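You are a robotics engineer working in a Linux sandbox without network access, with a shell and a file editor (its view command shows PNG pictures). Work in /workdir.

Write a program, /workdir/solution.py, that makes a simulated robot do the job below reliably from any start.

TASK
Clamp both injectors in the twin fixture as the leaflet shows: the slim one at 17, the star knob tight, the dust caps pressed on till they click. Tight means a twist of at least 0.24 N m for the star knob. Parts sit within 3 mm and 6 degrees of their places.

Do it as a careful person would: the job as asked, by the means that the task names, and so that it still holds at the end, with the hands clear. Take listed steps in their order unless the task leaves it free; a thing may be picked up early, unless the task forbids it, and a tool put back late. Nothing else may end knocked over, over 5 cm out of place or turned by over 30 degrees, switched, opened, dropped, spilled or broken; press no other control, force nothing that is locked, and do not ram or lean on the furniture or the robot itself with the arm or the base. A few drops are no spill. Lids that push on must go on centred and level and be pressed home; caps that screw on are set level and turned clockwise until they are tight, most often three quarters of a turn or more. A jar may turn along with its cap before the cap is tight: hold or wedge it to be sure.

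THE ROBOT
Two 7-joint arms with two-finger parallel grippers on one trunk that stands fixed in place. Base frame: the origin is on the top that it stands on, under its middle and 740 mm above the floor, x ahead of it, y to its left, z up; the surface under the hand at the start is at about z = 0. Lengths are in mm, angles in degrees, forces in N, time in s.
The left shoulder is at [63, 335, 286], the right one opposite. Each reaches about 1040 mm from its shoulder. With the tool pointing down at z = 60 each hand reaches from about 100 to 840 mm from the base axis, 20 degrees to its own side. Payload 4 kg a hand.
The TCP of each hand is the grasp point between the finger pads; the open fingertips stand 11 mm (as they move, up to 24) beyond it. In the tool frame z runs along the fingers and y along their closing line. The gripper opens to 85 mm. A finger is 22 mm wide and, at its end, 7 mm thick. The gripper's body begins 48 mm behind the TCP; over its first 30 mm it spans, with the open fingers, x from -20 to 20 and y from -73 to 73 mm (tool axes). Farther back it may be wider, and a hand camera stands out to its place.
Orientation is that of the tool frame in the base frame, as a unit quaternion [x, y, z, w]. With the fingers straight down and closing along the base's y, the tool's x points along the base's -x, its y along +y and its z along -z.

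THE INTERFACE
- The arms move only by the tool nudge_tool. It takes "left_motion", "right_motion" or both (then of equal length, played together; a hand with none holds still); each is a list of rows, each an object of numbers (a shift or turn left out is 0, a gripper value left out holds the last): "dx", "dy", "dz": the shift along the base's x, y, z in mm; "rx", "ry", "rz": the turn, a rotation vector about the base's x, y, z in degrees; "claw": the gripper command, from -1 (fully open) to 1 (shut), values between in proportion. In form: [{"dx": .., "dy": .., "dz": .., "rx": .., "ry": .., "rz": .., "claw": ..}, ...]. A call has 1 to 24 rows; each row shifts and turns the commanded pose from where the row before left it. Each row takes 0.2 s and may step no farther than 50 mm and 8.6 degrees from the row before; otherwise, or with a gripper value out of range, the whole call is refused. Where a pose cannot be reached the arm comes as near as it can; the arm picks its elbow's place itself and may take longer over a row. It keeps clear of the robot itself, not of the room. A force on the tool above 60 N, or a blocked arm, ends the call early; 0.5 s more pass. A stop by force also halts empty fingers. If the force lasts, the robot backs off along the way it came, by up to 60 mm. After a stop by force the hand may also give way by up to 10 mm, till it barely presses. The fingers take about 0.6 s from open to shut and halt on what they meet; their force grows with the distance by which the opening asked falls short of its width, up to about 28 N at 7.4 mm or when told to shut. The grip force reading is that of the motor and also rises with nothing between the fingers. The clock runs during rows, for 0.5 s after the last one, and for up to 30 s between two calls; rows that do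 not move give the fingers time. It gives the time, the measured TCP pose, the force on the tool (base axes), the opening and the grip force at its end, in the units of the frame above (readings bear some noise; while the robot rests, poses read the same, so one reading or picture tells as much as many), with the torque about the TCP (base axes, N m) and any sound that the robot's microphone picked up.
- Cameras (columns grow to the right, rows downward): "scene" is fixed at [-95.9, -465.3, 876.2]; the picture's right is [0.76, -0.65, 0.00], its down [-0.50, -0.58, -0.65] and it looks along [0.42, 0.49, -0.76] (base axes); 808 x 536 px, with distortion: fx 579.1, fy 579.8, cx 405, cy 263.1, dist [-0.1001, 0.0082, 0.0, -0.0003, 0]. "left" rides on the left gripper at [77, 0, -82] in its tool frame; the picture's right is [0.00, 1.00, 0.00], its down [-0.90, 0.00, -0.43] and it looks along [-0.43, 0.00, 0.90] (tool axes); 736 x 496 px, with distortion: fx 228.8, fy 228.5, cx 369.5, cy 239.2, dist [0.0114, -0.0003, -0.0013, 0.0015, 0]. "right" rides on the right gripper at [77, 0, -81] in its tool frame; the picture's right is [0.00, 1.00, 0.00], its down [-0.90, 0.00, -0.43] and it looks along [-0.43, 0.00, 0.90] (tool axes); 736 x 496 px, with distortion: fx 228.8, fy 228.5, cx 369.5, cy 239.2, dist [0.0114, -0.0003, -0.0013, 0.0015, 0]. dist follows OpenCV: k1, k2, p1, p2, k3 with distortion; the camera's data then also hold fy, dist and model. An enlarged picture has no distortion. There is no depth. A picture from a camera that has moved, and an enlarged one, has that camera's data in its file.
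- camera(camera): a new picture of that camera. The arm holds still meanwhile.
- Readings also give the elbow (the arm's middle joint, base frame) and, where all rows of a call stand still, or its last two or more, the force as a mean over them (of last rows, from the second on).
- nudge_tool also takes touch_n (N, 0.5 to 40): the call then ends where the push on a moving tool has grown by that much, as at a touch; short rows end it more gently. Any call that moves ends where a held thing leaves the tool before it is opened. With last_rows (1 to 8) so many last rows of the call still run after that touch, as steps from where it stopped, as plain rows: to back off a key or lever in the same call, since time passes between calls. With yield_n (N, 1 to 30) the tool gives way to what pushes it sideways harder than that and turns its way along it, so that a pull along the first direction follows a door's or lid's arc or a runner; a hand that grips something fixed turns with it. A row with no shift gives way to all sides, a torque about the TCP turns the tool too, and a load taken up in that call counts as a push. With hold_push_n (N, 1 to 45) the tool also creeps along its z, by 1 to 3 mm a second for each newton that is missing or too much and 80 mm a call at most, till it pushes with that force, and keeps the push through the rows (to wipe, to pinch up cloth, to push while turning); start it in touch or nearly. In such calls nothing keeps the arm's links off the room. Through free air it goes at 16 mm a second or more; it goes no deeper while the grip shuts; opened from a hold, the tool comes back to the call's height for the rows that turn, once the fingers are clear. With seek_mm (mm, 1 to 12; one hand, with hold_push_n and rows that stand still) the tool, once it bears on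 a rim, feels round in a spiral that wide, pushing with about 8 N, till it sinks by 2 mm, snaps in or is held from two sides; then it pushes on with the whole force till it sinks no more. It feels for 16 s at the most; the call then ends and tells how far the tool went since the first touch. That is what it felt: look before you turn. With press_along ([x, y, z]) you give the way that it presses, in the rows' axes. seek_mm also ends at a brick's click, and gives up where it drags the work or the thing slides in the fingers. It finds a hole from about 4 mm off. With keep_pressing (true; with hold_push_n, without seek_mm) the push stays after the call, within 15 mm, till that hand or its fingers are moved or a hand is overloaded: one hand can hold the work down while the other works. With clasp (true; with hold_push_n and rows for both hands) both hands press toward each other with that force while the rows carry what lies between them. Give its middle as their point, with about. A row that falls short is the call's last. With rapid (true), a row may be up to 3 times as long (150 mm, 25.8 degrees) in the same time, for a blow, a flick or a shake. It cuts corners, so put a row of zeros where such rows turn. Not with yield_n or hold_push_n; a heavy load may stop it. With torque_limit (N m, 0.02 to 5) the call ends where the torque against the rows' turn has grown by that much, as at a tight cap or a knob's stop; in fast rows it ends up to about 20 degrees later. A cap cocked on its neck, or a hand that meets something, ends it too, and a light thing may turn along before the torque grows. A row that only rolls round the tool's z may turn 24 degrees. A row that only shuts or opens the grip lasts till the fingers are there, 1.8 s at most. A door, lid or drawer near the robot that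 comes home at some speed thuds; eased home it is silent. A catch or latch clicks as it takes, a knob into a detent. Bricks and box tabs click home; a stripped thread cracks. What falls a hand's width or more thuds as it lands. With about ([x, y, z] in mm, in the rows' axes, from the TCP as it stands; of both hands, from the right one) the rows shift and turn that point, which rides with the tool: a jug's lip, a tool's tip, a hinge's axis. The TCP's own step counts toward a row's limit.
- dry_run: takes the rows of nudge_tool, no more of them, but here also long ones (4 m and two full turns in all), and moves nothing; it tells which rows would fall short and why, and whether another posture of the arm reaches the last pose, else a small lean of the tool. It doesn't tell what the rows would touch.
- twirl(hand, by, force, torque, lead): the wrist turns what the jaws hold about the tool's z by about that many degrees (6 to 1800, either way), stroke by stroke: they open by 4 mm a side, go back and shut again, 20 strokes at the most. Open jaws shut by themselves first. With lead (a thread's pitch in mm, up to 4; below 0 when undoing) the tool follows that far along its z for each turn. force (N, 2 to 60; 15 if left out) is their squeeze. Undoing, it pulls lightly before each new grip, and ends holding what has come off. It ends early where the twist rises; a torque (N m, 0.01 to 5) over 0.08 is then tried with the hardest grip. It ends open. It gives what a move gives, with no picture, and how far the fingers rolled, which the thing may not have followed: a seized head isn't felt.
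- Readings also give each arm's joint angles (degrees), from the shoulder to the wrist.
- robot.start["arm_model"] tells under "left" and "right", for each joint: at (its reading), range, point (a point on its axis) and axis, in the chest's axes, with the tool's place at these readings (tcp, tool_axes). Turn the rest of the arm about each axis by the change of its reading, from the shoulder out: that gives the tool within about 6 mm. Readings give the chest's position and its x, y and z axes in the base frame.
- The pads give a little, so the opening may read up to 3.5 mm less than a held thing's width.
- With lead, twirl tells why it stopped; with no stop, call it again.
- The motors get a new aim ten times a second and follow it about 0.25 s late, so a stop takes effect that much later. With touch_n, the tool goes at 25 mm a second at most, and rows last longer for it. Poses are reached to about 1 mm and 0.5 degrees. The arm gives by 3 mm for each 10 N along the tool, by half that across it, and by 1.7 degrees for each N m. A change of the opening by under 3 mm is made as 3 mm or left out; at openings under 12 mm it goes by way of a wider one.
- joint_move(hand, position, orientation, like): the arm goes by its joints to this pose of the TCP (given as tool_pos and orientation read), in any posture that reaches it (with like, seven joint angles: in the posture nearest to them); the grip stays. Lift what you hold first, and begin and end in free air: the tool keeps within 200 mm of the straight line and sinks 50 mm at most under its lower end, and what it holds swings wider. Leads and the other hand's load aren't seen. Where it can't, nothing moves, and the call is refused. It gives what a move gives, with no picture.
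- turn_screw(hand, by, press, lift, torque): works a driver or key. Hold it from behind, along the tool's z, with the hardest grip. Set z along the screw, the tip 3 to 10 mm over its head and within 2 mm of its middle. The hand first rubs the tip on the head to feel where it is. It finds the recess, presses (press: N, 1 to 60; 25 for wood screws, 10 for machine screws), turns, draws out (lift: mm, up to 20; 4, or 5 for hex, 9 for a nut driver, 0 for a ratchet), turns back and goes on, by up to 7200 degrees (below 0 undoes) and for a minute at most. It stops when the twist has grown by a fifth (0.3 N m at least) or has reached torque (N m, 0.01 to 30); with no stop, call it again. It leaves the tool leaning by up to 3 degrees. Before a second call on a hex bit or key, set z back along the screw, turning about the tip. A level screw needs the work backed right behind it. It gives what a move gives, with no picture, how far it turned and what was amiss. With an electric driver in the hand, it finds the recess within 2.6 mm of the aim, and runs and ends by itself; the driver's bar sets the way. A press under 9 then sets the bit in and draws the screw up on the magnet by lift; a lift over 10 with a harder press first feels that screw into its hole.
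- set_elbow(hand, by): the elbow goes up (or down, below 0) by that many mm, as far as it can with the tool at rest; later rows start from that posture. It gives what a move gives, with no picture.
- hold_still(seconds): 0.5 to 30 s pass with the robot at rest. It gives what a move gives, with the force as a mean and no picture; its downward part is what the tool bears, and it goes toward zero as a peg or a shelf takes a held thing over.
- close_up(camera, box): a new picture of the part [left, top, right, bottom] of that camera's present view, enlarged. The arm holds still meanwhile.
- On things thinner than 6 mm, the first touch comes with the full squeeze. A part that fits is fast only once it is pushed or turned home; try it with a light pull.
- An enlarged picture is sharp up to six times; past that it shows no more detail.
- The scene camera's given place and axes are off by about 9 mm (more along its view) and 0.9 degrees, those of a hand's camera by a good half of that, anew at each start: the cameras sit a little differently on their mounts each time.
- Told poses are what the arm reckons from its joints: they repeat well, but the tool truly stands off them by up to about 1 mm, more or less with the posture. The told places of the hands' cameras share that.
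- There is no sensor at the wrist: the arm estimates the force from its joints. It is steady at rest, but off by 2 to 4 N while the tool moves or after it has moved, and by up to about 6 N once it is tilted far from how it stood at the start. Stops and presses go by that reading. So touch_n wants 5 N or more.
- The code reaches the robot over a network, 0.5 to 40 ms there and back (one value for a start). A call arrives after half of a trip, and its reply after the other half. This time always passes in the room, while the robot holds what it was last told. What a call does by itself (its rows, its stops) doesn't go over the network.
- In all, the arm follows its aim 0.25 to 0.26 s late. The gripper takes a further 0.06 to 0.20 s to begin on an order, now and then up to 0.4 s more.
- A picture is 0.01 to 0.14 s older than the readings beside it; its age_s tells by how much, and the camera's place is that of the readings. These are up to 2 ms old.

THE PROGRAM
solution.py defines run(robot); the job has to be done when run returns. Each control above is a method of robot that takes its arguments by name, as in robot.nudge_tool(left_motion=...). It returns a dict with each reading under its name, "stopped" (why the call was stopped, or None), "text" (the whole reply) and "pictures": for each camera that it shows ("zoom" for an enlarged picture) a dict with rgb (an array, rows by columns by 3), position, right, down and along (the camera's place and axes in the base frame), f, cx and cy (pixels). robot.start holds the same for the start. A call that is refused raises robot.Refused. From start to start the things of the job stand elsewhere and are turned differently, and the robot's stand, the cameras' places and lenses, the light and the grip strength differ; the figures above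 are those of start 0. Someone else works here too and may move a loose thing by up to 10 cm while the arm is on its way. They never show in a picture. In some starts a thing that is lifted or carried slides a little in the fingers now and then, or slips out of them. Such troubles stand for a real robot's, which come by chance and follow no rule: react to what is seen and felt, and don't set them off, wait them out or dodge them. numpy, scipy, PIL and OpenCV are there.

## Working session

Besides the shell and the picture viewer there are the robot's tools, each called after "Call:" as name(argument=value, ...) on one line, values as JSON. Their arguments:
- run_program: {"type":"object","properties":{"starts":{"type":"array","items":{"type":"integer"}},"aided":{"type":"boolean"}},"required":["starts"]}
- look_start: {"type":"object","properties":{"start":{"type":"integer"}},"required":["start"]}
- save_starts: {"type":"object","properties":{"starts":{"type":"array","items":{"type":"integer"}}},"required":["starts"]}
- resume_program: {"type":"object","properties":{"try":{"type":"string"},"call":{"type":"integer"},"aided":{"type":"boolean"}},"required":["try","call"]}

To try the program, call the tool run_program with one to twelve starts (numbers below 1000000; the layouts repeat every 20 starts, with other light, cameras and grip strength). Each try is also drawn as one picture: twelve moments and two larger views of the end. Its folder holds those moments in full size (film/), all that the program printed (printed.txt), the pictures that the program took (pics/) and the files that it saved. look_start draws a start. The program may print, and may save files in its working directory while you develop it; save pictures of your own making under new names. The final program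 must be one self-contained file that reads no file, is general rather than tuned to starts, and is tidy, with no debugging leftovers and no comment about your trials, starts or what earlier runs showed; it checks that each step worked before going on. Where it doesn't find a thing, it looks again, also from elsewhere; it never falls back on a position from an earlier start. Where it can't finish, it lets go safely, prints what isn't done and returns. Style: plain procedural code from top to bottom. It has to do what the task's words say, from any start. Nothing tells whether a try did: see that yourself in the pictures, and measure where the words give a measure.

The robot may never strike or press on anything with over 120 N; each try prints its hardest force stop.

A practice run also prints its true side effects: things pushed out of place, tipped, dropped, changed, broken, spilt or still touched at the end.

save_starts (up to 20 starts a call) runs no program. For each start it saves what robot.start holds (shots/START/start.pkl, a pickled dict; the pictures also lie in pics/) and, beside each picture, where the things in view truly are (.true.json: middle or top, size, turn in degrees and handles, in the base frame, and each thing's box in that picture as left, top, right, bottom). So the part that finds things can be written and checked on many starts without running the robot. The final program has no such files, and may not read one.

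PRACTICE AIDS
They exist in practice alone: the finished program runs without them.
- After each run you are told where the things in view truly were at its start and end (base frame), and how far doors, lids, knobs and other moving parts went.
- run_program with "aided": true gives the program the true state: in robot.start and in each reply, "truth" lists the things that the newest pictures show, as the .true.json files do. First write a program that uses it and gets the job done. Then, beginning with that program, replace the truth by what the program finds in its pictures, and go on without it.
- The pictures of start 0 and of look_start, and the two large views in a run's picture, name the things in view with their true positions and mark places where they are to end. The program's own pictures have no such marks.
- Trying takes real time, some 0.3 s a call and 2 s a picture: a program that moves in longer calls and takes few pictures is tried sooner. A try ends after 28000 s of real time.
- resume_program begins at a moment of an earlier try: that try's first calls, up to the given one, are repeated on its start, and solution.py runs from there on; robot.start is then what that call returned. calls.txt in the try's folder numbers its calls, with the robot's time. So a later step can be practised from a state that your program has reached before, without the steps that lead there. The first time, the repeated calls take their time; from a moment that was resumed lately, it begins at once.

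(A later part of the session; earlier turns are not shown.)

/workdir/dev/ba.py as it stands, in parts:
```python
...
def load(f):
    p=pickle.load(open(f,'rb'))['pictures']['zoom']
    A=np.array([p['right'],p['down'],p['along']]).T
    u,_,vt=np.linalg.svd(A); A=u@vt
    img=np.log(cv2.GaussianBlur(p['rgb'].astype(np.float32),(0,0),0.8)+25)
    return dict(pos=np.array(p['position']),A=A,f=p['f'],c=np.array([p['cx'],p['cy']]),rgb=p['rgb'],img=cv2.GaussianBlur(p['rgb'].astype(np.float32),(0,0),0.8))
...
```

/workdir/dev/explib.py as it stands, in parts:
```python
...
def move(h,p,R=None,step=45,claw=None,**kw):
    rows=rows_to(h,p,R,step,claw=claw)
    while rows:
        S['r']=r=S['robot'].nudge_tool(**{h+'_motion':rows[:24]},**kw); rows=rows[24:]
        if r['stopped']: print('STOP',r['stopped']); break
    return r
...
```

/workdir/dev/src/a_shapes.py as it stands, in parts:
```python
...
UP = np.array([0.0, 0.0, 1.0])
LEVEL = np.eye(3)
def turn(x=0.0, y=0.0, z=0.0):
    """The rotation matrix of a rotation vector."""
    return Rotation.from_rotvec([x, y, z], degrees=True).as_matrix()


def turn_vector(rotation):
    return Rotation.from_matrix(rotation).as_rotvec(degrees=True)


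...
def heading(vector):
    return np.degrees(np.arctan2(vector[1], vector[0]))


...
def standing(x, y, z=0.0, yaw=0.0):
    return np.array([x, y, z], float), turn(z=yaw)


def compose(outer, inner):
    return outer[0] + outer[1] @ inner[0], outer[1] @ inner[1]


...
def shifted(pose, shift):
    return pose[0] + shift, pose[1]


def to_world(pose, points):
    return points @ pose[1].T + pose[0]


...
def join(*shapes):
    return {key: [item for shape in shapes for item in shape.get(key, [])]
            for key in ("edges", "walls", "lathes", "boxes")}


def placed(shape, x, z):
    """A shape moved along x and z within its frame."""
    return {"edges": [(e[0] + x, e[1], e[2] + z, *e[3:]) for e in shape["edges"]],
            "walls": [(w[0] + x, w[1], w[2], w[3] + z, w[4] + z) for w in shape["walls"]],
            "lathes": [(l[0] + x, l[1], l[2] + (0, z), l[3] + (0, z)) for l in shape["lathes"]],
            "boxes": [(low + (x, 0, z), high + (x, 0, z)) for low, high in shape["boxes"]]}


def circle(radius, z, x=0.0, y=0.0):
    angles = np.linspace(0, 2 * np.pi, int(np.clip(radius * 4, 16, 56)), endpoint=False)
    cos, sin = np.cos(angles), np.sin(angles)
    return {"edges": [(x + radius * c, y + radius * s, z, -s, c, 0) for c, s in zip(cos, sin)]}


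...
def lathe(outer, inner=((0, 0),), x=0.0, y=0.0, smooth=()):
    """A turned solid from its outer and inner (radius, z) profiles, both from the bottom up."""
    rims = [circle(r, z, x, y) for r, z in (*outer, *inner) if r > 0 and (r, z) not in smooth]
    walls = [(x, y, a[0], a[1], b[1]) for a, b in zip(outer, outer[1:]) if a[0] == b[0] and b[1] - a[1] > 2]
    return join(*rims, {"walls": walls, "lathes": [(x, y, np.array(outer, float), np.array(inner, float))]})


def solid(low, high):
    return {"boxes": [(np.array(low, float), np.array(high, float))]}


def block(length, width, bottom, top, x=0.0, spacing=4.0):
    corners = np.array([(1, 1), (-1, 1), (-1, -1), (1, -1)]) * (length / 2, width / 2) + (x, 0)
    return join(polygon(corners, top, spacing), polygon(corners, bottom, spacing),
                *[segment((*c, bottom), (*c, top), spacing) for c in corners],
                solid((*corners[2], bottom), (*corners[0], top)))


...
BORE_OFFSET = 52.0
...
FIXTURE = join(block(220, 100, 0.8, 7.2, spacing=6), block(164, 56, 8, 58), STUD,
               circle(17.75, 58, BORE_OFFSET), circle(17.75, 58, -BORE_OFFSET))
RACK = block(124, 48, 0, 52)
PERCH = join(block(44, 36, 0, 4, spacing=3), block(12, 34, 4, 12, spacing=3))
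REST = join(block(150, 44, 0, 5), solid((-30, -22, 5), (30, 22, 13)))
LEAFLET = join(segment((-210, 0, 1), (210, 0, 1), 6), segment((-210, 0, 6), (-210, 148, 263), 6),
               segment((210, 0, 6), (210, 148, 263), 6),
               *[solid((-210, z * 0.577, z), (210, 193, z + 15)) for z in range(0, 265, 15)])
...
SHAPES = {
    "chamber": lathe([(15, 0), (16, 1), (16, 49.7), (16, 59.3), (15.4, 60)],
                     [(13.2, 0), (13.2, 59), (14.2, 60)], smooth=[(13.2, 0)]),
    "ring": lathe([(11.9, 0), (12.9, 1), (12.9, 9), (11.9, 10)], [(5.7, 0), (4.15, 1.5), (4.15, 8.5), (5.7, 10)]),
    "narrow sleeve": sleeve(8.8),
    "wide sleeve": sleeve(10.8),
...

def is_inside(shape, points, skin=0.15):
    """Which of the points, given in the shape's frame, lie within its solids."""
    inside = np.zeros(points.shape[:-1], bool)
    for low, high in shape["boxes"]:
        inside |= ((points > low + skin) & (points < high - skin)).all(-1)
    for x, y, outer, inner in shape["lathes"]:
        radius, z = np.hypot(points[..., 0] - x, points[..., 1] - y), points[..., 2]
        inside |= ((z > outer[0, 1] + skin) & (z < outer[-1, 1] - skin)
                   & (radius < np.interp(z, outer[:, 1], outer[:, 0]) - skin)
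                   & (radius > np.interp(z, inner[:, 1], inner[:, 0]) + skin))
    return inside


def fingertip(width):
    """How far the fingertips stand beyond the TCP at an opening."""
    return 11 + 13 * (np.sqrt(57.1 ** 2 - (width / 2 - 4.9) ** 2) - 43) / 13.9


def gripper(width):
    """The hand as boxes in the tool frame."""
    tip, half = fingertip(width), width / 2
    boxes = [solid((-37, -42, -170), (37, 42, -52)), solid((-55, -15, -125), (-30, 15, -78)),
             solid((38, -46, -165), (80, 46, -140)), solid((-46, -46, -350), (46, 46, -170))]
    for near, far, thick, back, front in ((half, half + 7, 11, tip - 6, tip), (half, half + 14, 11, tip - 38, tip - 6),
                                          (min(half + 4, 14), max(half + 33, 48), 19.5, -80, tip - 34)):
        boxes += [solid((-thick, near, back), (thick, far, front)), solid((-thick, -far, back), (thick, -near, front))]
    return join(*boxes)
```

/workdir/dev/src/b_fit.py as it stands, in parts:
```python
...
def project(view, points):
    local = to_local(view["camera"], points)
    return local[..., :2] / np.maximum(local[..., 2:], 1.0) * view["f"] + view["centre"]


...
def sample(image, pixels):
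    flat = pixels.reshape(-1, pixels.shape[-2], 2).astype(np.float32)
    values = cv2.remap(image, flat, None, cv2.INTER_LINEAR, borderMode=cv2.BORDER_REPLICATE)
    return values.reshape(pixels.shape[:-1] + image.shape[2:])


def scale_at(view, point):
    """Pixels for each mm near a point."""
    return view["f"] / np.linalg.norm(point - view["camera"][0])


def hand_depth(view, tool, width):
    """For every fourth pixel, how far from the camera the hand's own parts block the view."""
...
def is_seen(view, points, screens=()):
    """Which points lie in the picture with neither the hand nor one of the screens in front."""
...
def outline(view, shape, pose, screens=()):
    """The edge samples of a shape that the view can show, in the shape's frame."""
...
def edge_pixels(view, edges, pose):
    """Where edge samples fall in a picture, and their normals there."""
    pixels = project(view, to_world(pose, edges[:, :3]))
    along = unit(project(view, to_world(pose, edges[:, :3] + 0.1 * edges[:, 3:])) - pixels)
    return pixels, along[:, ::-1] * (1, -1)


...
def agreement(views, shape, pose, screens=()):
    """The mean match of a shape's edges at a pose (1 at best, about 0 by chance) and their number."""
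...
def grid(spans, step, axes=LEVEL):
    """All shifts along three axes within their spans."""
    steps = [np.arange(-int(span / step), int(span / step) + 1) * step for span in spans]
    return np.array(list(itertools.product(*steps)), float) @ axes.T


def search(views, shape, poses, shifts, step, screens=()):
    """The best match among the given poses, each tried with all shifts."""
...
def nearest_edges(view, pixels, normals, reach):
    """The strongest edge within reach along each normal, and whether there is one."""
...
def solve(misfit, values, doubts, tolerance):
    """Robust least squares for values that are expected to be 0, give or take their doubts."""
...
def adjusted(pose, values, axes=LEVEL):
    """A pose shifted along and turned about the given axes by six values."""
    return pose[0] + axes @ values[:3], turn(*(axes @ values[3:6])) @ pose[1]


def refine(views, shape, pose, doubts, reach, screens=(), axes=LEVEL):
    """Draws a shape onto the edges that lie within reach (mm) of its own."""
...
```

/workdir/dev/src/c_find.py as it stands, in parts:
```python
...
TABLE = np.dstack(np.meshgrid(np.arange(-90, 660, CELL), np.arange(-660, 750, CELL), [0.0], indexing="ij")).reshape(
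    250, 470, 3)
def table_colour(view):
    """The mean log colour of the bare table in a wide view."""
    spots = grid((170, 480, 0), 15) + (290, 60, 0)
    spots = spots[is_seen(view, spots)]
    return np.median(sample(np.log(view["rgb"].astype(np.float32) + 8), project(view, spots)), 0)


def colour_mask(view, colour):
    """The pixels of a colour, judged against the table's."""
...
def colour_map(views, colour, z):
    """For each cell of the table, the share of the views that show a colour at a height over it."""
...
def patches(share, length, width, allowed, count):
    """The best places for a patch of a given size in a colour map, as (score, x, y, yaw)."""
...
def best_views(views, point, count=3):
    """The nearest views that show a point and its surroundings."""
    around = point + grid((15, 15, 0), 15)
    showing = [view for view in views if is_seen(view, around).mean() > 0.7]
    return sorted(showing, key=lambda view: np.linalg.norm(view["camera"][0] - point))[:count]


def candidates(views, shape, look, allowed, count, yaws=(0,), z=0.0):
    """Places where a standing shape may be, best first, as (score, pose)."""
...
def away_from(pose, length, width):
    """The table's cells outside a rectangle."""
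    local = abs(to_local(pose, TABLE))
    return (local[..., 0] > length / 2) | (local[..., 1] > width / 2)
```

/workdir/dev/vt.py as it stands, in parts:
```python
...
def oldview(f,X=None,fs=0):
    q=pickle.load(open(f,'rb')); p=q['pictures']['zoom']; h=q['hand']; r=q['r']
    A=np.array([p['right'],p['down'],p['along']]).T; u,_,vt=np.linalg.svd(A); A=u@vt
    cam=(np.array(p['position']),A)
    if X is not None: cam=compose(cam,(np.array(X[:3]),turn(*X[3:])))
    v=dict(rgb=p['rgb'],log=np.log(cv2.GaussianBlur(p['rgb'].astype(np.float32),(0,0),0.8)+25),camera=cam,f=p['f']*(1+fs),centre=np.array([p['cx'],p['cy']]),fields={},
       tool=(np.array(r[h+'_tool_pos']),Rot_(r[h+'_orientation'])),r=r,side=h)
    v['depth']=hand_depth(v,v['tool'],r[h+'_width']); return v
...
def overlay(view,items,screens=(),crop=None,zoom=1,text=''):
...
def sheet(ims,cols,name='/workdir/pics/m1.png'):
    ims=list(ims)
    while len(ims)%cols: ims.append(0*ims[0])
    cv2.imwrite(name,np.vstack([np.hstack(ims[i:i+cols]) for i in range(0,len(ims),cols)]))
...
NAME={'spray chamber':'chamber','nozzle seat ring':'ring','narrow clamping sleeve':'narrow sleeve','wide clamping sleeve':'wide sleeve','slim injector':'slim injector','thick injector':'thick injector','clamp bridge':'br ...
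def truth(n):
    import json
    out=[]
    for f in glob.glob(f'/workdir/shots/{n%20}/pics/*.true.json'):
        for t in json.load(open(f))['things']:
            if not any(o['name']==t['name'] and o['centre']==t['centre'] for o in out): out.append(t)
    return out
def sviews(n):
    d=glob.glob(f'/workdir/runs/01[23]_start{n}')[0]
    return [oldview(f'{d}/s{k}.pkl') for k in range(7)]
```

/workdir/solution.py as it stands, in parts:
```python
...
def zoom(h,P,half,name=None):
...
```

```bash
cd /workdir && cat >> dev/src/c_find.py <<'E'
def find_fixture(views):
    found = candidates(views, FIXTURE, ("black", 25, 200, 85), away_from(standing(0, 0), 240, 900), 3, (-4, -2, 0, 2, 4))
    return found[0][1] if found and found[0][0] > 1.1 else None


def find_leaflet(views, fixture):
    """The leaflet's pose, by its front edge, where the bare table behind the fixture ends."""
    covered, ahead = colour_map(views, "covered", 0), TABLE - fixture[0]
    border = np.roll(covered, -3, 0) * (1 - np.roll(covered, 3, 0))
    found = patches(border, 420, 18, (abs(ahead[..., 0] - 190) < 120) & (abs(ahead[..., 1]) < 300), 1)
    if not found:
        return None
    _, x, y, yaw = found[0]
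    near = best_views(views, np.array([x, y, 0]))
    return search(near, LEAFLET, [standing(x, y, 0, yaw - 180 + extra) for extra in (-3, -1.5, 0, 1.5, 3)],
                  grid((9, 45, 0), 3), 3)


E
cat > dev/t5.py <<'E'
exec(open('/workdir/dev/vt.py').read())
LOOK={'bridge':('yellow',21,136,28),'chamber':('blue',30,32,32),'ring':('copper',7,26,26),'narrow sleeve':('red',22,35,35),'wide sleeve':('yellow',22,35,35),'cap':('yellow',10,19,19),'knob':('black',24,36,36),'washer':('grey',7,44,38),'rack':('grey',45,124,48)}
SH=dict(SHAPES); SH['rack']=join(RACK,placed(SHAPES['slim injector'],34,4),placed(SHAPES['slim injector'],-34,4)); SH['washer']=join(PERCH,placed(SHAPES['washer'],0,12)); SH['bridge']=join(REST,placed(SHAPES['bridge'],0,13))
YAW={'bridge':(-6,-3,0,3,6),'rack':(-6,-3,0,3,6),'washer':range(0,180,12),'knob':range(0,51,10)}
for n in [int(a) for a in sys.argv[1:]] or range(20,40):
    V=sviews(n); t0=time.time(); T=truth(n)
    for v in V: v['table']=table_colour(v)
    fx=find_fixture(V[:1]); lf=find_leaflet(V,fx)
    L=[t for t in T if 'leaflet' in t['name']]
    print(n,'leaf',L and (to_world(lf,np.array([0,96.5,0]))[:2]-L[0]['centre'][:2]).round(0),L and round(heading(lf[1][:,0])-L[0]['yaw']),end=' ')
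    ok=away_from(fx,230,110)&away_from(compose(lf,standing(0,200)),460,410)&away_from(standing(0,0),130,130)&away_from(standing(60,330),105,105)&away_from(standing(60,-330),105,105)
    for k,look in LOOK.items():
        c=candidates(V,SH[k],look,ok,{'rack':6,'washer':8}.get(k,4),YAW.get(k,(0,)))
        m=2 if k in('chamber','ring','cap') else 1
        tp=[np.array(t['centre'][:2]) for t in T if NAME.get(t['name'])==k]
        if k=='rack': tp=[np.mean([t['centre'][:2] for t in T if t['name'].endswith('injector')],0)]
        err=max([min([np.linalg.norm(p-q[1][0][:2]) for p in tp]+[999]) for q in c[:m]]+[0])
        print(k[:4],'%.2f/%.2f'%(c[m-1][0] if len(c)>=m else 0,c[m][0] if len(c)>m else 0),('!!%d'%err if err>12 else ''),end=' ')
        if k in('bridge','rack'): ok=ok&away_from(c[0][1],look[2]+16,50)
    print(round(time.time()-t0,1))
E
python3 dev/t5.py | sed 's/np.float64//g;s/np.float32//g'
```

```text
20 leaf [9. 9.] 0 brid 1.24/0.62  cham 1.31/0.00  ring 1.42/0.00 !!12 narr 1.35/0.45 !!14 wide 1.33/0.94  cap 1.16/1.02  knob 0.82/0.65  wash 1.14/0.83 !!13 rack 1.03/0.75  5.8
21 leaf [-1. -0.] 2 brid 1.22/0.66  cham 1.36/0.00  ring 1.33/0.00  narr 1.56/0.41  wide 1.19/0.86  cap 1.02/0.93  knob 1.10/0.37  wash 1.27/0.82  rack 1.08/0.77  5.2
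22 leaf [0. 1.] 0 brid 1.54/0.72  cham 1.34/0.00  ring 1.51/0.00  narr 1.45/0.41  wide 1.36/0.74  cap 1.48/0.97  knob 1.05/0.53  wash 1.21/0.85  rack 1.17/0.73  5.5
23 leaf [-3. -9.] 0 brid 1.37/0.63  cham 1.30/0.00  ring 1.51/0.00 !!12 narr 1.59/0.47  wide 1.43/0.78  cap 1.58/1.04  knob 1.34/0.49  wash 1.34/0.91  rack 1.15/0.77  5.1
24 leaf [14.  7.] 1 brid 1.06/0.62  cham 1.15/0.47  ring 1.35/0.00  narr 1.38/0.71  wide 1.44/0.68  cap 1.07/0.99  knob 1.15/0.53  wash 1.35/0.90  rack 0.93/0.74  5.4
25 leaf [9. 3.] 0 brid 1.02/0.44  cham 1.48/0.00  ring 1.19/0.00  narr 1.18/0.40  wide 1.02/0.80  cap 1.15/0.90  knob 1.14/0.66  wash 1.16/0.99  rack 1.03/0.70  5.4
26 leaf [-4.  5.] 0 brid 1.14/0.54  cham 1.36/0.00  ring 1.42/0.00  narr 1.30/0.43  wide 1.50/0.84  cap 1.12/1.05  knob 1.19/0.63  wash 1.22/0.94  rack 1.03/0.90  5.2
27 leaf [-1.  4.] 0 brid 1.56/0.71  cham 1.34/0.00  ring 1.28/0.00  narr 1.50/0.53  wide 1.55/1.11  cap 1.39/1.00  knob 1.22/0.55  wash 1.28/0.76  rack 0.91/0.84  5.2
28 leaf [0. 3.] 0 brid 1.07/0.52  cham 1.35/0.00  ring 1.27/0.00  narr 1.46/0.41  wide 1.44/0.75  cap 1.27/1.09  knob 1.10/0.41  wash 1.15/0.97  rack 1.03/0.70  5.2
29 leaf [-4.  2.] 0 brid 1.15/0.55  cham 1.07/0.29  ring 1.40/0.00  narr 1.10/0.47  wide 1.22/0.74  cap 1.39/1.04  knob 1.17/0.39  wash 1.10/0.76  rack 1.05/0.73  5.1
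30 leaf [-2. -5.] 0 brid 1.16/0.54 !!12 cham 1.23/0.27  ring 1.03/0.00  narr 1.42/0.44  wide 1.49/0.91  cap 1.18/0.96 !!13 knob 1.10/0.45  wash 1.18/0.87  rack 1.03/0.71  5.2
31 leaf [] [] brid 1.24/0.56  cham 1.20/0.46  ring 1.62/0.00  narr 1.39/0.73  wide 1.22/1.01  cap 1.18/1.01  knob 1.21/0.40  wash 1.21/0.80  rack 1.22/0.96  5.9
32 leaf [-0.  3.] 0 brid 1.13/0.54  cham 1.48/0.49  ring 1.42/0.00  narr 1.27/0.45  wide 1.33/0.83  cap 1.39/0.99  knob 1.18/0.33  wash 1.20/0.98  rack 1.08/0.72  5.8
33 leaf [] [] brid 1.38/0.64  cham 1.29/0.40  ring 1.39/0.00  narr 1.47/0.42  wide 1.50/0.81  cap 1.40/0.90  knob 1.33/0.68  wash 1.22/0.88  rack 1.07/0.84  5.7
34 leaf [4. 9.] 0 brid 1.40/0.65  cham 1.44/0.49  ring 1.54/0.00  narr 1.44/0.57  wide 1.42/1.16 !!405 cap 1.03/0.91  knob 1.08/0.54  wash 1.18/0.72  rack 1.13/0.82  5.4
35 leaf [ 5. -3.] 1 brid 1.25/0.62  cham 1.33/0.00  ring 1.13/0.33  narr 1.62/0.49  wide 1.22/0.67  cap 1.09/0.82  knob 1.11/0.57  wash 1.04/0.98 !!524 rack 1.09/0.70  5.3
36 leaf [-6. -3.] 1 brid 1.29/0.65  cham 1.39/0.00  ring 1.07/0.42  narr 1.51/0.49  wide 1.37/0.75  cap 1.04/0.96  knob 1.22/0.49  wash 1.08/0.89 !!13 rack 1.06/0.75  5.9
37 leaf [] [] brid 1.19/0.56  cham 1.33/0.00  ring 1.39/0.00  narr 1.56/0.38  wide 1.50/0.75  cap 1.34/0.83  knob 1.07/0.65  wash 1.22/0.96  rack 1.07/0.80  6.6
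38 leaf [-2.  3.] 0 brid 1.38/0.60  cham 1.29/0.00  ring 1.26/0.00  narr 1.39/0.44  wide 1.13/1.06  cap 1.00/1.00  knob 0.99/0.40  wash 1.00/0.84  rack 0.97/0.92  6.2
39 leaf [-0.  6.] 0 brid 1.18/0.54  cham 0.96/0.00  ring 1.11/0.00  narr 1.29/0.41 !!12 wide 1.22/0.73  cap 0.95/0.81 !!91 knob 0.89/0.63  wash 1.02/0.92  rack 0.88/0.80 !!14 6.1
```

```bash
cd /workdir && cat > dev/t6.py <<'E'
exec(open('/workdir/dev/vt.py').read())
V=sviews(21)
M=join(lathe([(48,0),(48,50)]),block(110,50,125,150,x=10),lathe([(46,0),(46,286)],x=60,y=330),lathe([(46,0),(46,286)],x=60,y=-330))
ims=[overlay(V[k],[(M,standing(0,0))],crop=((0,0,130),190,480),zoom=2.5) for k in (0,1,2,5,6)]
im=cv2.imread('shots/1/pics/000_scene.png'); ims.append(cv2.resize(im[:,:536],(480,480)))
sheet(ims,3)
E
python3 dev/t6.py
```

```text
(no output)
```

View /workdir/pics/m1.png

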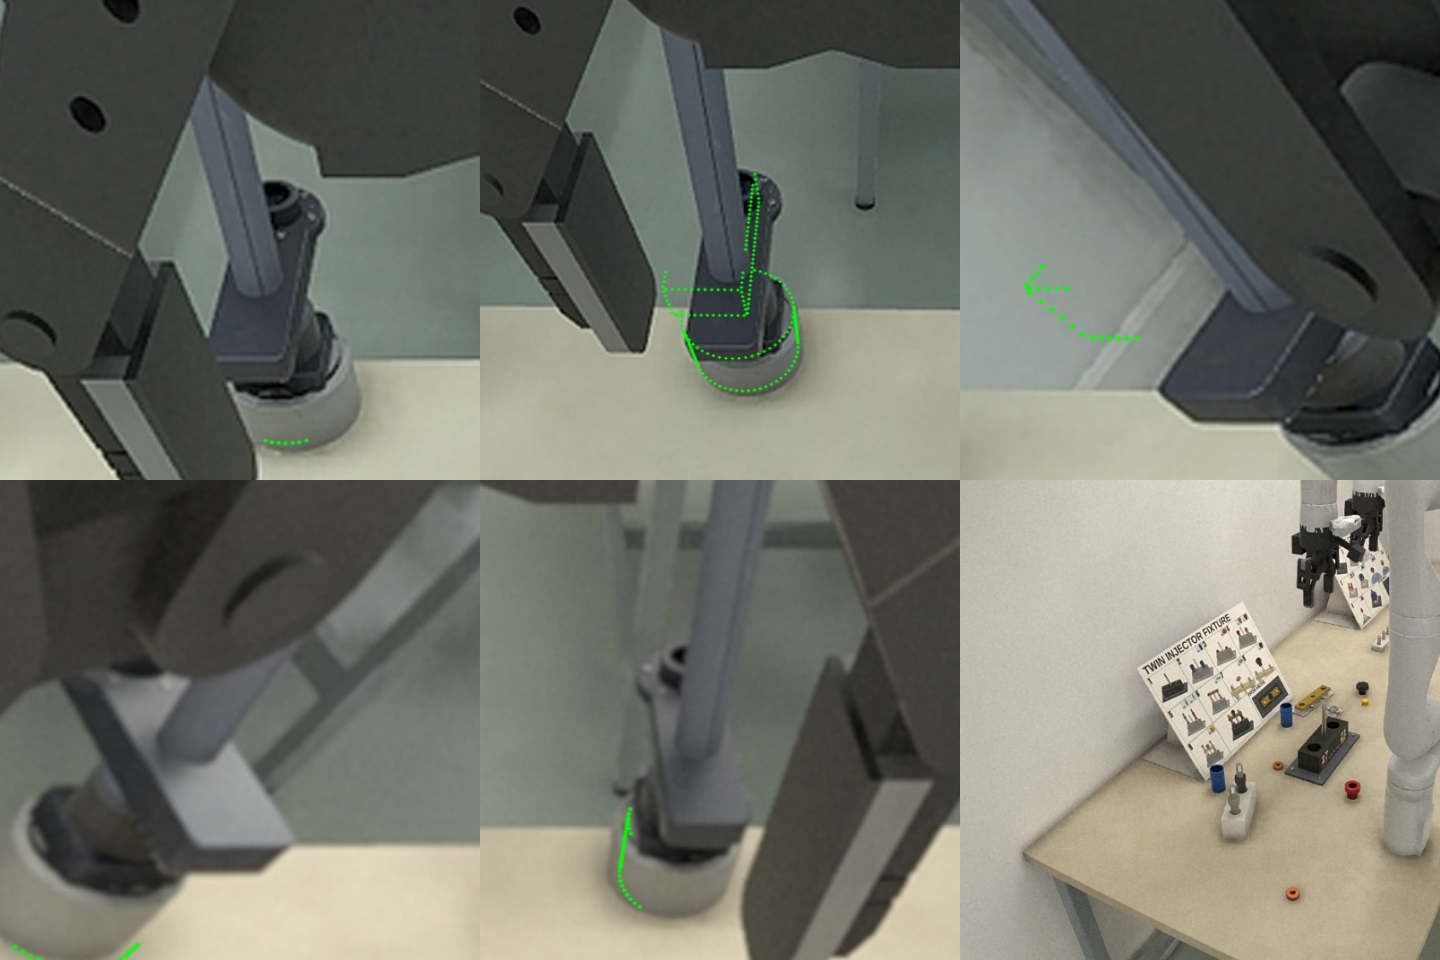

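```bash
cd /workdir && python3 - <<'E'
s=open('dev/src/a_shapes.py').read()
s=s.replace("(min(half + 4, 14), max(half + 33, 48), 19.5, -80, tip - 34)","(10 + 0.35 * half, max(half + 33, 48), 19.5, -80, tip - 34)")
s=s.replace('''def is_inside(''','''SHAPES.update(fixture=FIXTURE, leaflet=LEAFLET, rack=RACK, perch=PERCH, rest=REST)
TRUNK = join(lathe([(50, 0), (50, 100)]), solid((-70, -28, 0), (70, 28, 135)), lathe([(22, 0), (22, 900)]),
             lathe([(50, 0), (50, 400)], x=60, y=330), lathe([(50, 0), (50, 400)], x=60, y=-330))
CAMERA_BODY = solid((60, -17, -120), (101, 17, -78))


def is_inside(''').replace("}\n\n\nSHAPES.update","}\nSHAPES.update")
s=s.replace('''def fingertip(''','''def solid_corners(shape):
    """The corner points of each convex piece of a shape."""
    pieces = [np.array(list(itertools.product(*zip(low, high)))) for low, high in shape["boxes"]]
    for x, y, outer, _ in shape["lathes"]:
        for ends in zip(outer, outer[1:]):
            pieces.append(np.array([edge[:3] for radius, z in ends for edge in circle(radius, z, x, y)["edges"]]))
    return pieces


def fingertip(''')
open('dev/src/a_shapes.py','w').write(s)
E
cat > dev/src/d_arm.py <<'E'
# ---------------------------------------------------------------- moving the arms

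SHOULDERS = {"left": np.array([60.0, 330.0, 286.0]), "right": np.array([60.0, -330.0, 286.0])}
UPPER_ARM, FOREARM, HAND_LENGTH = 421.0, 314.0, 309.5
DOWN = np.diag([-1.0, 1.0, -1.0])
FULLY_OPEN = 85.0


def pointing(yaw, tilt=0.0):
    """The tool pointing down. At yaw 0 its camera is on the robot's side; a tilt below 0 lowers the camera."""
    return turn(z=yaw) @ turn(y=tilt) @ DOWN


PARKED = {"left": (np.array([110.0, 640.0, 350.0]), pointing(250)),
          "right": (np.array([110.0, -640.0, 350.0]), pointing(110))}


def tool_pose(job, hand):
    return np.array(job["now"][hand + "_tool_pos"]), Rotation.from_quat(job["now"][hand + "_orientation"]).as_matrix()


def opening(job, hand):
    return job["now"][hand + "_width"]


def arm_coordinates(hand, pose):
    """A pose as the wrist's radius and bearing from the shoulder, the TCP's height, and the tool's angles."""
    wrist = pose[0] - HAND_LENGTH * pose[1][:, 2] - SHOULDERS[hand]
    yaw, tilt, roll = Rotation.from_matrix(pose[1] @ DOWN).as_euler("ZYX", degrees=True)
    return np.array([np.hypot(*wrist[:2]), heading(wrist), pose[0][2], (yaw - heading(wrist)) % 360, tilt, roll])


def arm_pose(hand, coordinates):
    radius, bearing, height, yaw, tilt, roll = coordinates
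    axes = turn(z=bearing + yaw) @ turn(y=tilt) @ turn(x=roll) @ DOWN
    position = SHOULDERS[hand] + radius * turn(z=bearing)[:, 0] + HAND_LENGTH * axes[:, 2]
    return np.array([position[0], position[1], height]), axes


def strain(hand, pose):
    """A cost that grows toward the arm's limits and is infinite beyond them."""
    stretch = np.linalg.norm(pose[0] - HAND_LENGTH * pose[1][:, 2] - SHOULDERS[hand])
    twist = abs(arm_coordinates(hand, pose)[3] - 180)
    if not 249 < stretch < 722 or twist > 156:
        return np.inf
    return 0.01 * stretch + 0.2 * max(0, 275 - stretch) + 0.2 * max(0, stretch - 640) + 0.3 * max(0, twist - 125)


def route(hand, start, goal):
    """Poses along a nearly straight way that keeps off the arm's own base and within the wrist's turn."""
    first, last = arm_coordinates(hand, start), arm_coordinates(hand, goal)
    sweep = min(abs(last[1] - first[1]), 150) / 180
    poses = []
    for share in np.linspace(0, 1, 81)[1:]:
        between = first + (last - first) * share
        chord = np.sinc(sweep) / ((1 - share) * np.sinc((1 - share) * sweep) / first[0]
                                  + share * np.sinc(share * sweep) / last[0])
        between[0] = max(chord, min(first[0], last[0], 300))
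        poses.append(arm_pose(hand, between))
    return poses


def straight(start, goal, step):
    shift, swing = goal[0] - start[0], turn_vector(goal[1] @ start[1].T)
    count = int(max(np.linalg.norm(shift) / step, np.linalg.norm(swing) / 8)) + 1
    return [(start[0] + shift * k / count, turn(*(swing * k / count)) @ start[1]) for k in range(1, count + 1)]


def thinned(start, poses, step, angle):
    """As few of the poses as keep each step within the limits."""
    kept = [start]
    for pose, following in zip(poses, poses[1:]):
        if (np.linalg.norm(following[0] - kept[-1][0]) > step
                or np.linalg.norm(turn_vector(following[1] @ kept[-1][1].T)) > angle):
            kept.append(pose)
    return kept[1:] + poses[-1:]


def motion_rows(start, poses):
    steps = [np.r_[b[0] - a[0], turn_vector(b[1] @ a[1].T)] for a, b in zip([start] + poses, poses)]
    return [dict(zip(("dx", "dy", "dz", "rx", "ry", "rz"), step.tolist())) for step in steps]


def follow(job, hand, poses, **options):
    """Moves through the poses and comes to rest. Tells whether nothing stopped the move."""
    rows = motion_rows(tool_pose(job, hand), poses) + [{}]
    job["heard"] = ""
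    for first in range(0, len(rows), 24):
        job["now"] = job["robot"].nudge_tool(**{hand + "_motion": rows[first:first + 24]}, **options)
        job["heard"] += str(job["now"].get("heard", ""))
        if job["now"]["stopped"]:
            return False
    return True


def glide(job, hand, goal, step=30.0, **options):
    return follow(job, hand, straight(tool_pose(job, hand), goal, step), **options)


def rise(job, hand, height, step=30.0):
    return glide(job, hand, shifted(tool_pose(job, hand), height * UP), step)


def settle(job, hand, goal):
    """Works off the small error that a move leaves."""
    for _ in range(3):
        if np.linalg.norm((tool_pose(job, hand)[0] - goal[0])[:2]) < 0.35 or not glide(job, hand, goal, 5):
            break


def set_opening(job, hand, width):
    claw = float(np.clip(1 - 2 * width / FULLY_OPEN, -1, 1))
    job["now"] = job["robot"].nudge_tool(**{hand + "_motion": [{"claw": claw}]})


def take_posture(job, hand, pose):
    """Goes to a pose by the joints, with the elbow up and the wrist unwound."""
    radius, bearing, _, yaw, _, _ = arm_coordinates(hand, pose)
    lift = pose[0][2] + HAND_LENGTH - SHOULDERS[hand][2]
    stretch, side = np.hypot(radius, lift), 1 if hand == "left" else -1
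    elbow = np.degrees(np.arccos((stretch ** 2 - UPPER_ARM ** 2 - FOREARM ** 2) / (2 * UPPER_ARM * FOREARM)))
    shoulder = np.degrees(np.arctan2(radius, lift)
                          - np.arccos((stretch ** 2 + UPPER_ARM ** 2 - FOREARM ** 2) / (2 * UPPER_ARM * stretch)))
    like = np.array([-side * bearing, shoulder, 0, elbow, 0, 180 - shoulder - elbow, side * (180 - yaw)])
    job["now"] = job["robot"].joint_move(hand=hand, position=pose[0].tolist(), like=like.tolist(),
                                         orientation=Rotation.from_matrix(pose[1]).as_quat().tolist())


# ---------------------------------------------------------------- keeping clear of things

MARGINS = (3.0, 6.0, 9.0, 15.0)


def table_cells(points):
    cells = np.round((points[..., :2] - TABLE[0, 0, :2]) / CELL).astype(int)
    return np.clip(cells, 0, np.array(TABLE.shape[:2]) - 1)


def height_map(items):
    """The height of the given (shape, pose) items over each cell of the table."""
    heights = np.zeros(TABLE.shape[:2], np.float32)
    for shape, pose in items:
        for corners in solid_corners(shape):
            corners, layer = to_world(pose, corners), np.zeros_like(heights)
            hull = cv2.convexHull(table_cells(corners)[:, ::-1].astype(np.int32))
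            heights = np.maximum(heights, cv2.fillConvexPoly(layer, hull, float(corners[:, 2].max())))
    return heights


def widened(heights, margin):
    size = 2 * int(round(margin / CELL)) + 1
    return cv2.dilate(heights, cv2.getStructuringElement(cv2.MORPH_ELLIPSE, (size, size)))


def items_of(job, without=None):
    return [(SHAPES[thing["kind"]], thing["pose"]) for thing in job["things"] if thing is not without]


def obstacle_maps(job, without=None):
    heights = height_map(items_of(job, without) + [(TRUNK, standing(0, 0))])
    return [widened(heights, margin) for margin in MARGINS]


def hand_points(*widths):
    """Points all over the hand at the given openings, in the tool frame."""
    points = []
    for low, high in join(CAMERA_BODY, *[gripper(width) for width in widths])["boxes"]:
        spacing = 5.0 if low[2] > -40 else 11.0
        lattice = np.array(list(itertools.product(
            *[np.linspace(a, b, int((b - a) / spacing) + 2) for a, b in zip(low, high)])))
        points.append(lattice[((lattice == low) | (lattice == high)).any(1)])
    return np.unique(np.concatenate(points), axis=0)


def room(maps, points, pose):
    """The widest of the margins that the hand keeps on its way down to a pose, or 0."""
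    points = to_world(pose, points)
    cells, above_tips = tuple(table_cells(points).T), points[:, 2] - points[:, 2].min()
    free = [margin for margin, heights in zip(MARGINS, maps)
            if (points[:, 2] - np.minimum(margin + 3, above_tips / 4) > heights[cells]).all()]
    return max(free, default=0.0)


def cruise(job, hand, start, goal):
    """The poses of a way over everything on the table: up, across and down."""
    held = job["held"]
    points = hand_points(opening(job, hand))[::3]
    if held:
        points = np.concatenate([points, *[to_world(held["in_hand"], c) for c in solid_corners(SHAPES[held["kind"]])]])
    heights = np.maximum(widened(height_map(items_of(job, held)), 24), 80 if held else 130)
    level = 0.0
    for pose in [start] + route(hand, start, goal)[3::4]:
        spots = to_world(pose, points)
        level = max(level, pose[0][2] + (heights[tuple(table_cells(spots).T)] + 20 - spots[:, 2]).max())
    top, over = [shifted(pose, max(0.0, level - pose[0][2]) * UP) for pose in (start, goal)]
    return top, over


def travel(job, hand, goal):
    """Goes to a pose over everything on the table. Tells whether it got there."""
    start = tool_pose(job, hand)
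    top, over = cruise(job, hand, start, goal)
    across = thinned(top, route(hand, top, over), 45, 8.3)
    poses = straight(start, top, 35) + [top] + across + [over] + straight(over, goal, 30)
    job["parked"].discard(hand)
    return follow(job, hand, poses) and np.linalg.norm(tool_pose(job, hand)[0] - goal[0]) < 6


def can_visit(job, hand, goals):
    """Asks the robot whether the hand can travel to each of the poses in turn."""
    start, poses = tool_pose(job, hand), []
    for goal in goals:
        top, over = cruise(job, hand, poses[-1] if poses else start, goal)
        poses += [top] + route(hand, top, over)[9::10] + [goal]
    try:
        return "fall short" not in job["robot"].dry_run(**{hand + "_motion": motion_rows(start, poses)})["text"]
    except job["robot"].Refused:
        return False


def park(job, hand):
    if hand not in job["parked"]:
        arrived = travel(job, hand, PARKED[hand])
        if not arrived or abs(job["now"][hand + "_joint angles"][2]) > 25:
            take_posture(job, hand, PARKED[hand])
        job["parked"].add(hand)


def make_way_for(job, hand):
    park(job, "right" if hand == "left" else "left")


E
cat > dev/src/e_look.py <<'E'
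# ---------------------------------------------------------------- the hand cameras

MOUNT = (np.array([77.0, 0.0, -81.5]), np.array([[0, 1, 0], [-0.9024, 0, -0.4309], [-0.4309, 0, 0.9024]]).T)
SURVEY = [("left", 380, 170), ("left", 230, 90), ("left", 360, 500), ("left", 150, 590), ("left", 300, -110),
          ("right", 160, -100), ("right", 380, -130), ("right", 380, -430), ("right", 190, -590)]


def correct_view(view, lens):
    """Applies a calibration: a bias of the told place, a shift and turn of the camera, and a zoom."""
    told = shifted(view["told"], -lens["bias"])
    view["camera"] = compose(told, adjusted(standing(0, 0), lens["errors"]))
    view["f"] = view["told_f"] * (1 + lens["errors"][6])


def take_picture(job, hand, points=None):
    """A new view from a hand's camera: all of it, or enlarged round the given points."""
    lens, tool = job["lenses"][hand], tool_pose(job, hand)
    size = lens["size"]
    middle, half = size / 2, size / 2
    if points is not None:
        pixels = project(dict(lens, camera=compose(tool, MOUNT)), points)
        half = size / 2 * np.clip(((np.ptp(pixels, axis=0) + 24) / size).max(), 1 / 6, 1)
        middle = np.clip((pixels.min(0) + pixels.max(0)) / 2, half, size - half)
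    box = np.round(np.r_[middle - half, middle + half]).astype(int).tolist()
    picture = job["robot"].close_up(camera=hand, box=box)["pictures"]["zoom"]
    axes = Rotation.from_matrix(np.array([picture["right"], picture["down"], picture["along"]]).T).as_matrix()
    view = {"rgb": picture["rgb"], "hand": hand, "tool": tool, "width": opening(job, hand), "fields": {},
            "log": np.log(cv2.GaussianBlur(picture["rgb"].astype(np.float32), (0, 0), 0.8) + 25),
            "told": (np.array(picture["position"], float), axes), "told_f": picture["f"],
            "centre": np.array([picture["cx"], picture["cy"]])}
    correct_view(view, lens)
    view["depth"] = hand_depth(view, tool, view["width"])
    if points is None and "table" not in lens:
        lens["table"] = table_colour(view)
    view["table"] = lens.get("table")
    return view


def corners_of(kind, pose, margin=0.0):
    points = to_world(pose, np.concatenate(solid_corners(SHAPES[kind])))
    return np.concatenate([points + shift for shift in np.r_[LEVEL[:2], -LEVEL[:2]] * margin])


def adjust_camera(views, lens, fixture):
    """Fits a camera's errors and the fixture's pose to several views of the fixture at once."""
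    mounts = np.concatenate([np.c_[view["tool"][1], LEVEL] for view in views] + [0.3 * np.eye(6)])
    gaps = np.concatenate([view["told"][0] - compose(view["tool"], MOUNT)[0] for view in views] + [np.zeros(6)])
    lens["bias"] = np.linalg.lstsq(mounts, gaps, rcond=None)[0][3:]
    values, doubts = np.zeros(13), np.array([5, 5, 5, 0.7, 0.7, 0.7, 0.004, 20, 20, 0.7, 0, 0, 5])
    guesses = []
    for view in views:
        pose = search([view], FIXTURE, [adjusted(fixture, np.r_[0, 0, z, 0, 0, yaw]) for z in (-6, 0, 6)
                                        for yaw in (-1.5, 0, 1.5)], grid((18, 18, 0), 1.5), 1.5)
        guesses.append(refine([view], FIXTURE, pose, (4, 4, 4, 1, 1, 1), 3))
    for reach in (2.0, 2.0, 1.2, 0.8):
        pairs = []
        for view, pose in zip(views, guesses):
            edges = outline(view, FIXTURE, pose)
            pixels, normals = edge_pixels(view, edges, pose)
            span = max(1.5, reach * scale_at(view, pose[0]))
            targets, found = nearest_edges(view, pixels, normals, span)
            pairs.append((view, edges[found, :3], targets[found], normals[found] / span))

        def misfit(trial):
            lens["errors"] = trial[:7]
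            for view in views:
                correct_view(view, lens)
            pose = adjusted(fixture, trial[7:])
            return np.concatenate([((project(view, to_world(pose, points)) - targets) * normals).sum(1)
                                   for view, points, targets, normals in pairs])

        values = solve(misfit, solve(misfit, values, doubts, 2.0), doubts, 0.3)
        misfit(values)
        guesses = [adjusted(fixture, values[7:])] * len(views)
    return guesses[0]


def red_end(views, fixture):
    """1 if the red mark of bore 17 is at the fixture's +x end, -1 if at the other, 0 if it isn't seen."""
    votes = 0.0
    for view, end, face in itertools.product(views, (1, -1), (1, -1)):
        spots = to_world(fixture, grid((12, 0, 6), 2) + (end * BORE_OFFSET, face * 28.2, 18))
        spots = spots[is_seen(view, spots, [(FIXTURE, fixture)])]
        if len(spots):
            votes += end * sample(colour_mask(view, "red"), project(view, spots)).sum()
    return int(np.sign(votes)) if abs(votes) > 8 else 0


def calibrate(job, hand, rough):
    """Looks at the fixture from all round. Keeps its pose as this hand sees it and returns the views."""
    maps, points = obstacle_maps(job), hand_points(FULLY_OPEN)
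    bearing, views = heading(rough[0] - SHOULDERS[hand]), []
    turns = [(35, 0), (90, -14), (145, 14), (215, -14), (270, 14), (325, 0)]
    for twist, tilt in turns if hand == "left" else turns[::-1]:
        axes = pointing(bearing + twist, tilt)
        choices = [(rough[0] + (0, 0, 215) + out * pointing(bearing + twist)[:, 0], axes) for out in (40, 0, -40)]
        goal = next((pose for pose in choices if strain(hand, pose) < np.inf and room(maps, points, pose) >= 15), None)
        if goal is not None and travel(job, hand, goal):
            views.append(take_picture(job, hand, corners_of("fixture", rough, 10)))
    if len(views) >= 4:
        pose = adjust_camera(views, job["lenses"][hand], rough)
        if agreement(views, FIXTURE, pose)[0] > 0.5:
            job["fixture"][hand] = pose
    return views


def survey_view(job, hand, x, y):
    make_way_for(job, hand)
    yaw = 180 + np.clip(heading(np.array([x, y]) - SHOULDERS[hand][:2]), -40, 40) * (x < 200)
    travel(job, hand, (np.array([x, y, 340.0]), pointing(yaw)))
    return take_picture(job, hand)


def get_bearings(job):
    """Finds the fixture and the leaflet, calibrates both cameras, and returns wide views of the whole table."""
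    take_posture(job, "right", PARKED["right"])
    job["parked"].add("right")
    take_posture(job, "left", (np.array([*SURVEY[0][1:], 340.0]), pointing(180)))
    wide, close = [], []
    for hand in ("left", "right"):
        wide += [survey_view(job, *stop) for stop in SURVEY if stop[0] == hand]
        rough = job["fixture"]["left"] if hand == "right" else find_fixture(wide)
        if rough is None:
            return None
        leaflet = find_leaflet(wide, rough)
        job["things"] = [{"kind": kind, "pose": pose} for kind, pose in (("fixture", rough), ("leaflet", leaflet)) if pose]
        for _ in range(2):
            if hand not in job["fixture"]:
                views = calibrate(job, hand, standing(*rough[0][:2], 0, heading(rough[1][:, 0])))
        if hand not in job["fixture"]:
            return None
        close += views
        for view in wide:
            correct_view(view, job["lenses"][view["hand"]])
    end = red_end(close, job["fixture"]["left"])
    if not end:
        return None
    job["fixture"] = {hand: compose(pose, standing(0, 0, 0, 90 - 90 * end)) for hand, pose in job["fixture"].items()}
    return wide


E
cat > dev/src/z_run.py <<'E'
def new_job(robot):
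    lenses = {hand: {"f": picture["f"], "centre": np.array([picture["cx"], picture["cy"]]),
                     "size": np.array(picture["rgb"].shape[1::-1]), "bias": np.zeros(3), "errors": np.zeros(7)}
              for hand, picture in robot.start["pictures"].items() if hand in SHOULDERS}
    return {"robot": robot, "now": robot.start, "lenses": lenses, "fixture": {}, "things": [], "held": None,
            "parked": set(), "heard": ""}


def run(robot):
    job = new_job(robot)
    views = get_bearings(job)
    print('bearings', views is not None)
E
cat > dev/hooks.py <<'E'


# ======================= DEV HOOKS
import pickle as _pk, time as _time, sys as _sys
np.set_printoptions(precision=2, suppress=True, linewidth=220)
_D = {'n': 0, 'calls': 0, 'job': None, 'log': open('log.txt', 'w')}
_STD = ('clock', 'tool_pos', 'orientation', 'contact_force', 'moment', 'width', 'grasp_force', 'joint angles', 'elbow', 'chest', 'joints allow', 'mean force', 'stops so far', 'truth', 'times; it has')
def _log(*a):
    j = _D['job']; print('%6.1f c%d' % (j['now']['clock'] if j else 0, _D['calls']), *a, file=_D['log']); _D['log'].flush()
class _Spy:
    def __init__(s, r): s._r = r; s.start = r.start; s.Refused = r.Refused
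    def __getattr__(s, name):
        def f(**kw):
            _D['calls'] += 1
            try: r = getattr(s._r, name)(**kw)
            except s.Refused as e:
                _log('  REFUSED', name, str(e)[:300]); raise
            if r.get('truth'): _D['truth'] = r['truth']
            ex = [l[:330] for l in r['text'].split('\n') if l.strip() and not any(k in l.split(':')[0] for k in _STD)]
            if ex and name != 'close_up' and 'every row is in reach' not in ex[0]: _log('  <' + name, _sys._getframe(2).f_code.co_name, ex)
            return r
        return f
def _slim(v): return {k: ({} if k == 'fields' else x) for k, x in v.items() if k not in ('log', 'depth')}
def _wrap(name, after=None, before=None):
    if name not in globals(): return
    f = globals()[name]
    def g(*a, **k):
        if before: before(*a, **k)
        r = f(*a, **k)
        if after: after(r, *a, **k)
        return r
    globals()[name] = g
_new_job = new_job
def new_job(robot):
    _D['job'] = _new_job(_Spy(robot)); _D['t0'] = _time.time(); return _D['job']
def _pic(v, job, hand, points=None):
    _D['n'] += 1; v['n'] = _D['n']; v['truth'] = _D.get('truth'); v['by'] = _sys._getframe(2).f_code.co_name; v['clock'] = job['now']['clock']
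    _pk.dump(_slim(v), open('v%03d.pkl' % _D['n'], 'wb')); _D['view'] = v
_wrap('take_picture', _pic)
def _cal(r, job, hand, rough):
    p = job['fixture'].get(hand); L = job['lenses'][hand]
    _log('calib', hand, [v['n'] for v in r], 'bias', L['bias'], 'err', L['errors'][:6], round(L['errors'][6], 4), p and (p[0], round(heading(p[1][:, 0]), 2), [round(float(agreement([v], FIXTURE, p)[0]), 2) for v in r], [(refine([v], FIXTURE, p, (1, 1, 0, 0, 0, 0), .8)[0] - p[0])[:2] for v in r]))
_wrap('calibrate', _cal)
def _state(job): return {k: x for k, x in job.items() if k not in ('robot', 'now')}
def _bear(r, job):
    _log('bearings', r and [v['n'] for v in r], {h: round(heading(p[1][:, 0])) for h, p in job['fixture'].items()}); _pk.dump(_state(job), open('bearings.pkl', 'wb'))
_wrap('get_bearings', _bear)
def _trav(r, job, hand, goal):
    if not r: _log('TRAVEL FAILED', hand, goal[0], tool_pose(job, hand)[0], job['now'][hand + '_joint angles'])
_wrap('travel', _trav)
E
cat > dev/build.py <<'E'
import glob,sys,ast
src=''.join(open(f).read() for f in sorted(glob.glob('/workdir/dev/src/[a-z]_*.py')))
if 'final' not in sys.argv:
    src+=open('/workdir/dev/hooks.py').read()
    for f in sys.argv[1:]: src+='\n'+open(f).read()
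ast.parse(src); open('/workdir/solution.py','w').write(src); print(len(src.split('\n')),'lines')
E
python3 dev/build.py; grep -n "heard" runs/011_start0/printed.txt | head -3; python3 -c "
import pickle;q=pickle.load(open('runs/011_start0/m_cap1_done.pkl','rb'));print(list(q['r']))"
```

```text
925 lines
13:   ! ['heard: snap']
29:   ! ['heard: snap']
['stopped', 'text', 'clock', 'left_tool_pos', 'left_orientation', 'left_contact_force', 'left_moment', 'left_width', 'left_grasp_force', 'left_joint angles', 'left_elbow', 'right_tool_pos', 'right_orientation', 'right_contact_force', 'right_moment', 'right_width', 'right_grasp_force', 'right_joint angles', 'right_elbow', "left joints allow a turn about the tool's z of", 'chest position', 'chest axes', 'stops so far', 'truth']
```

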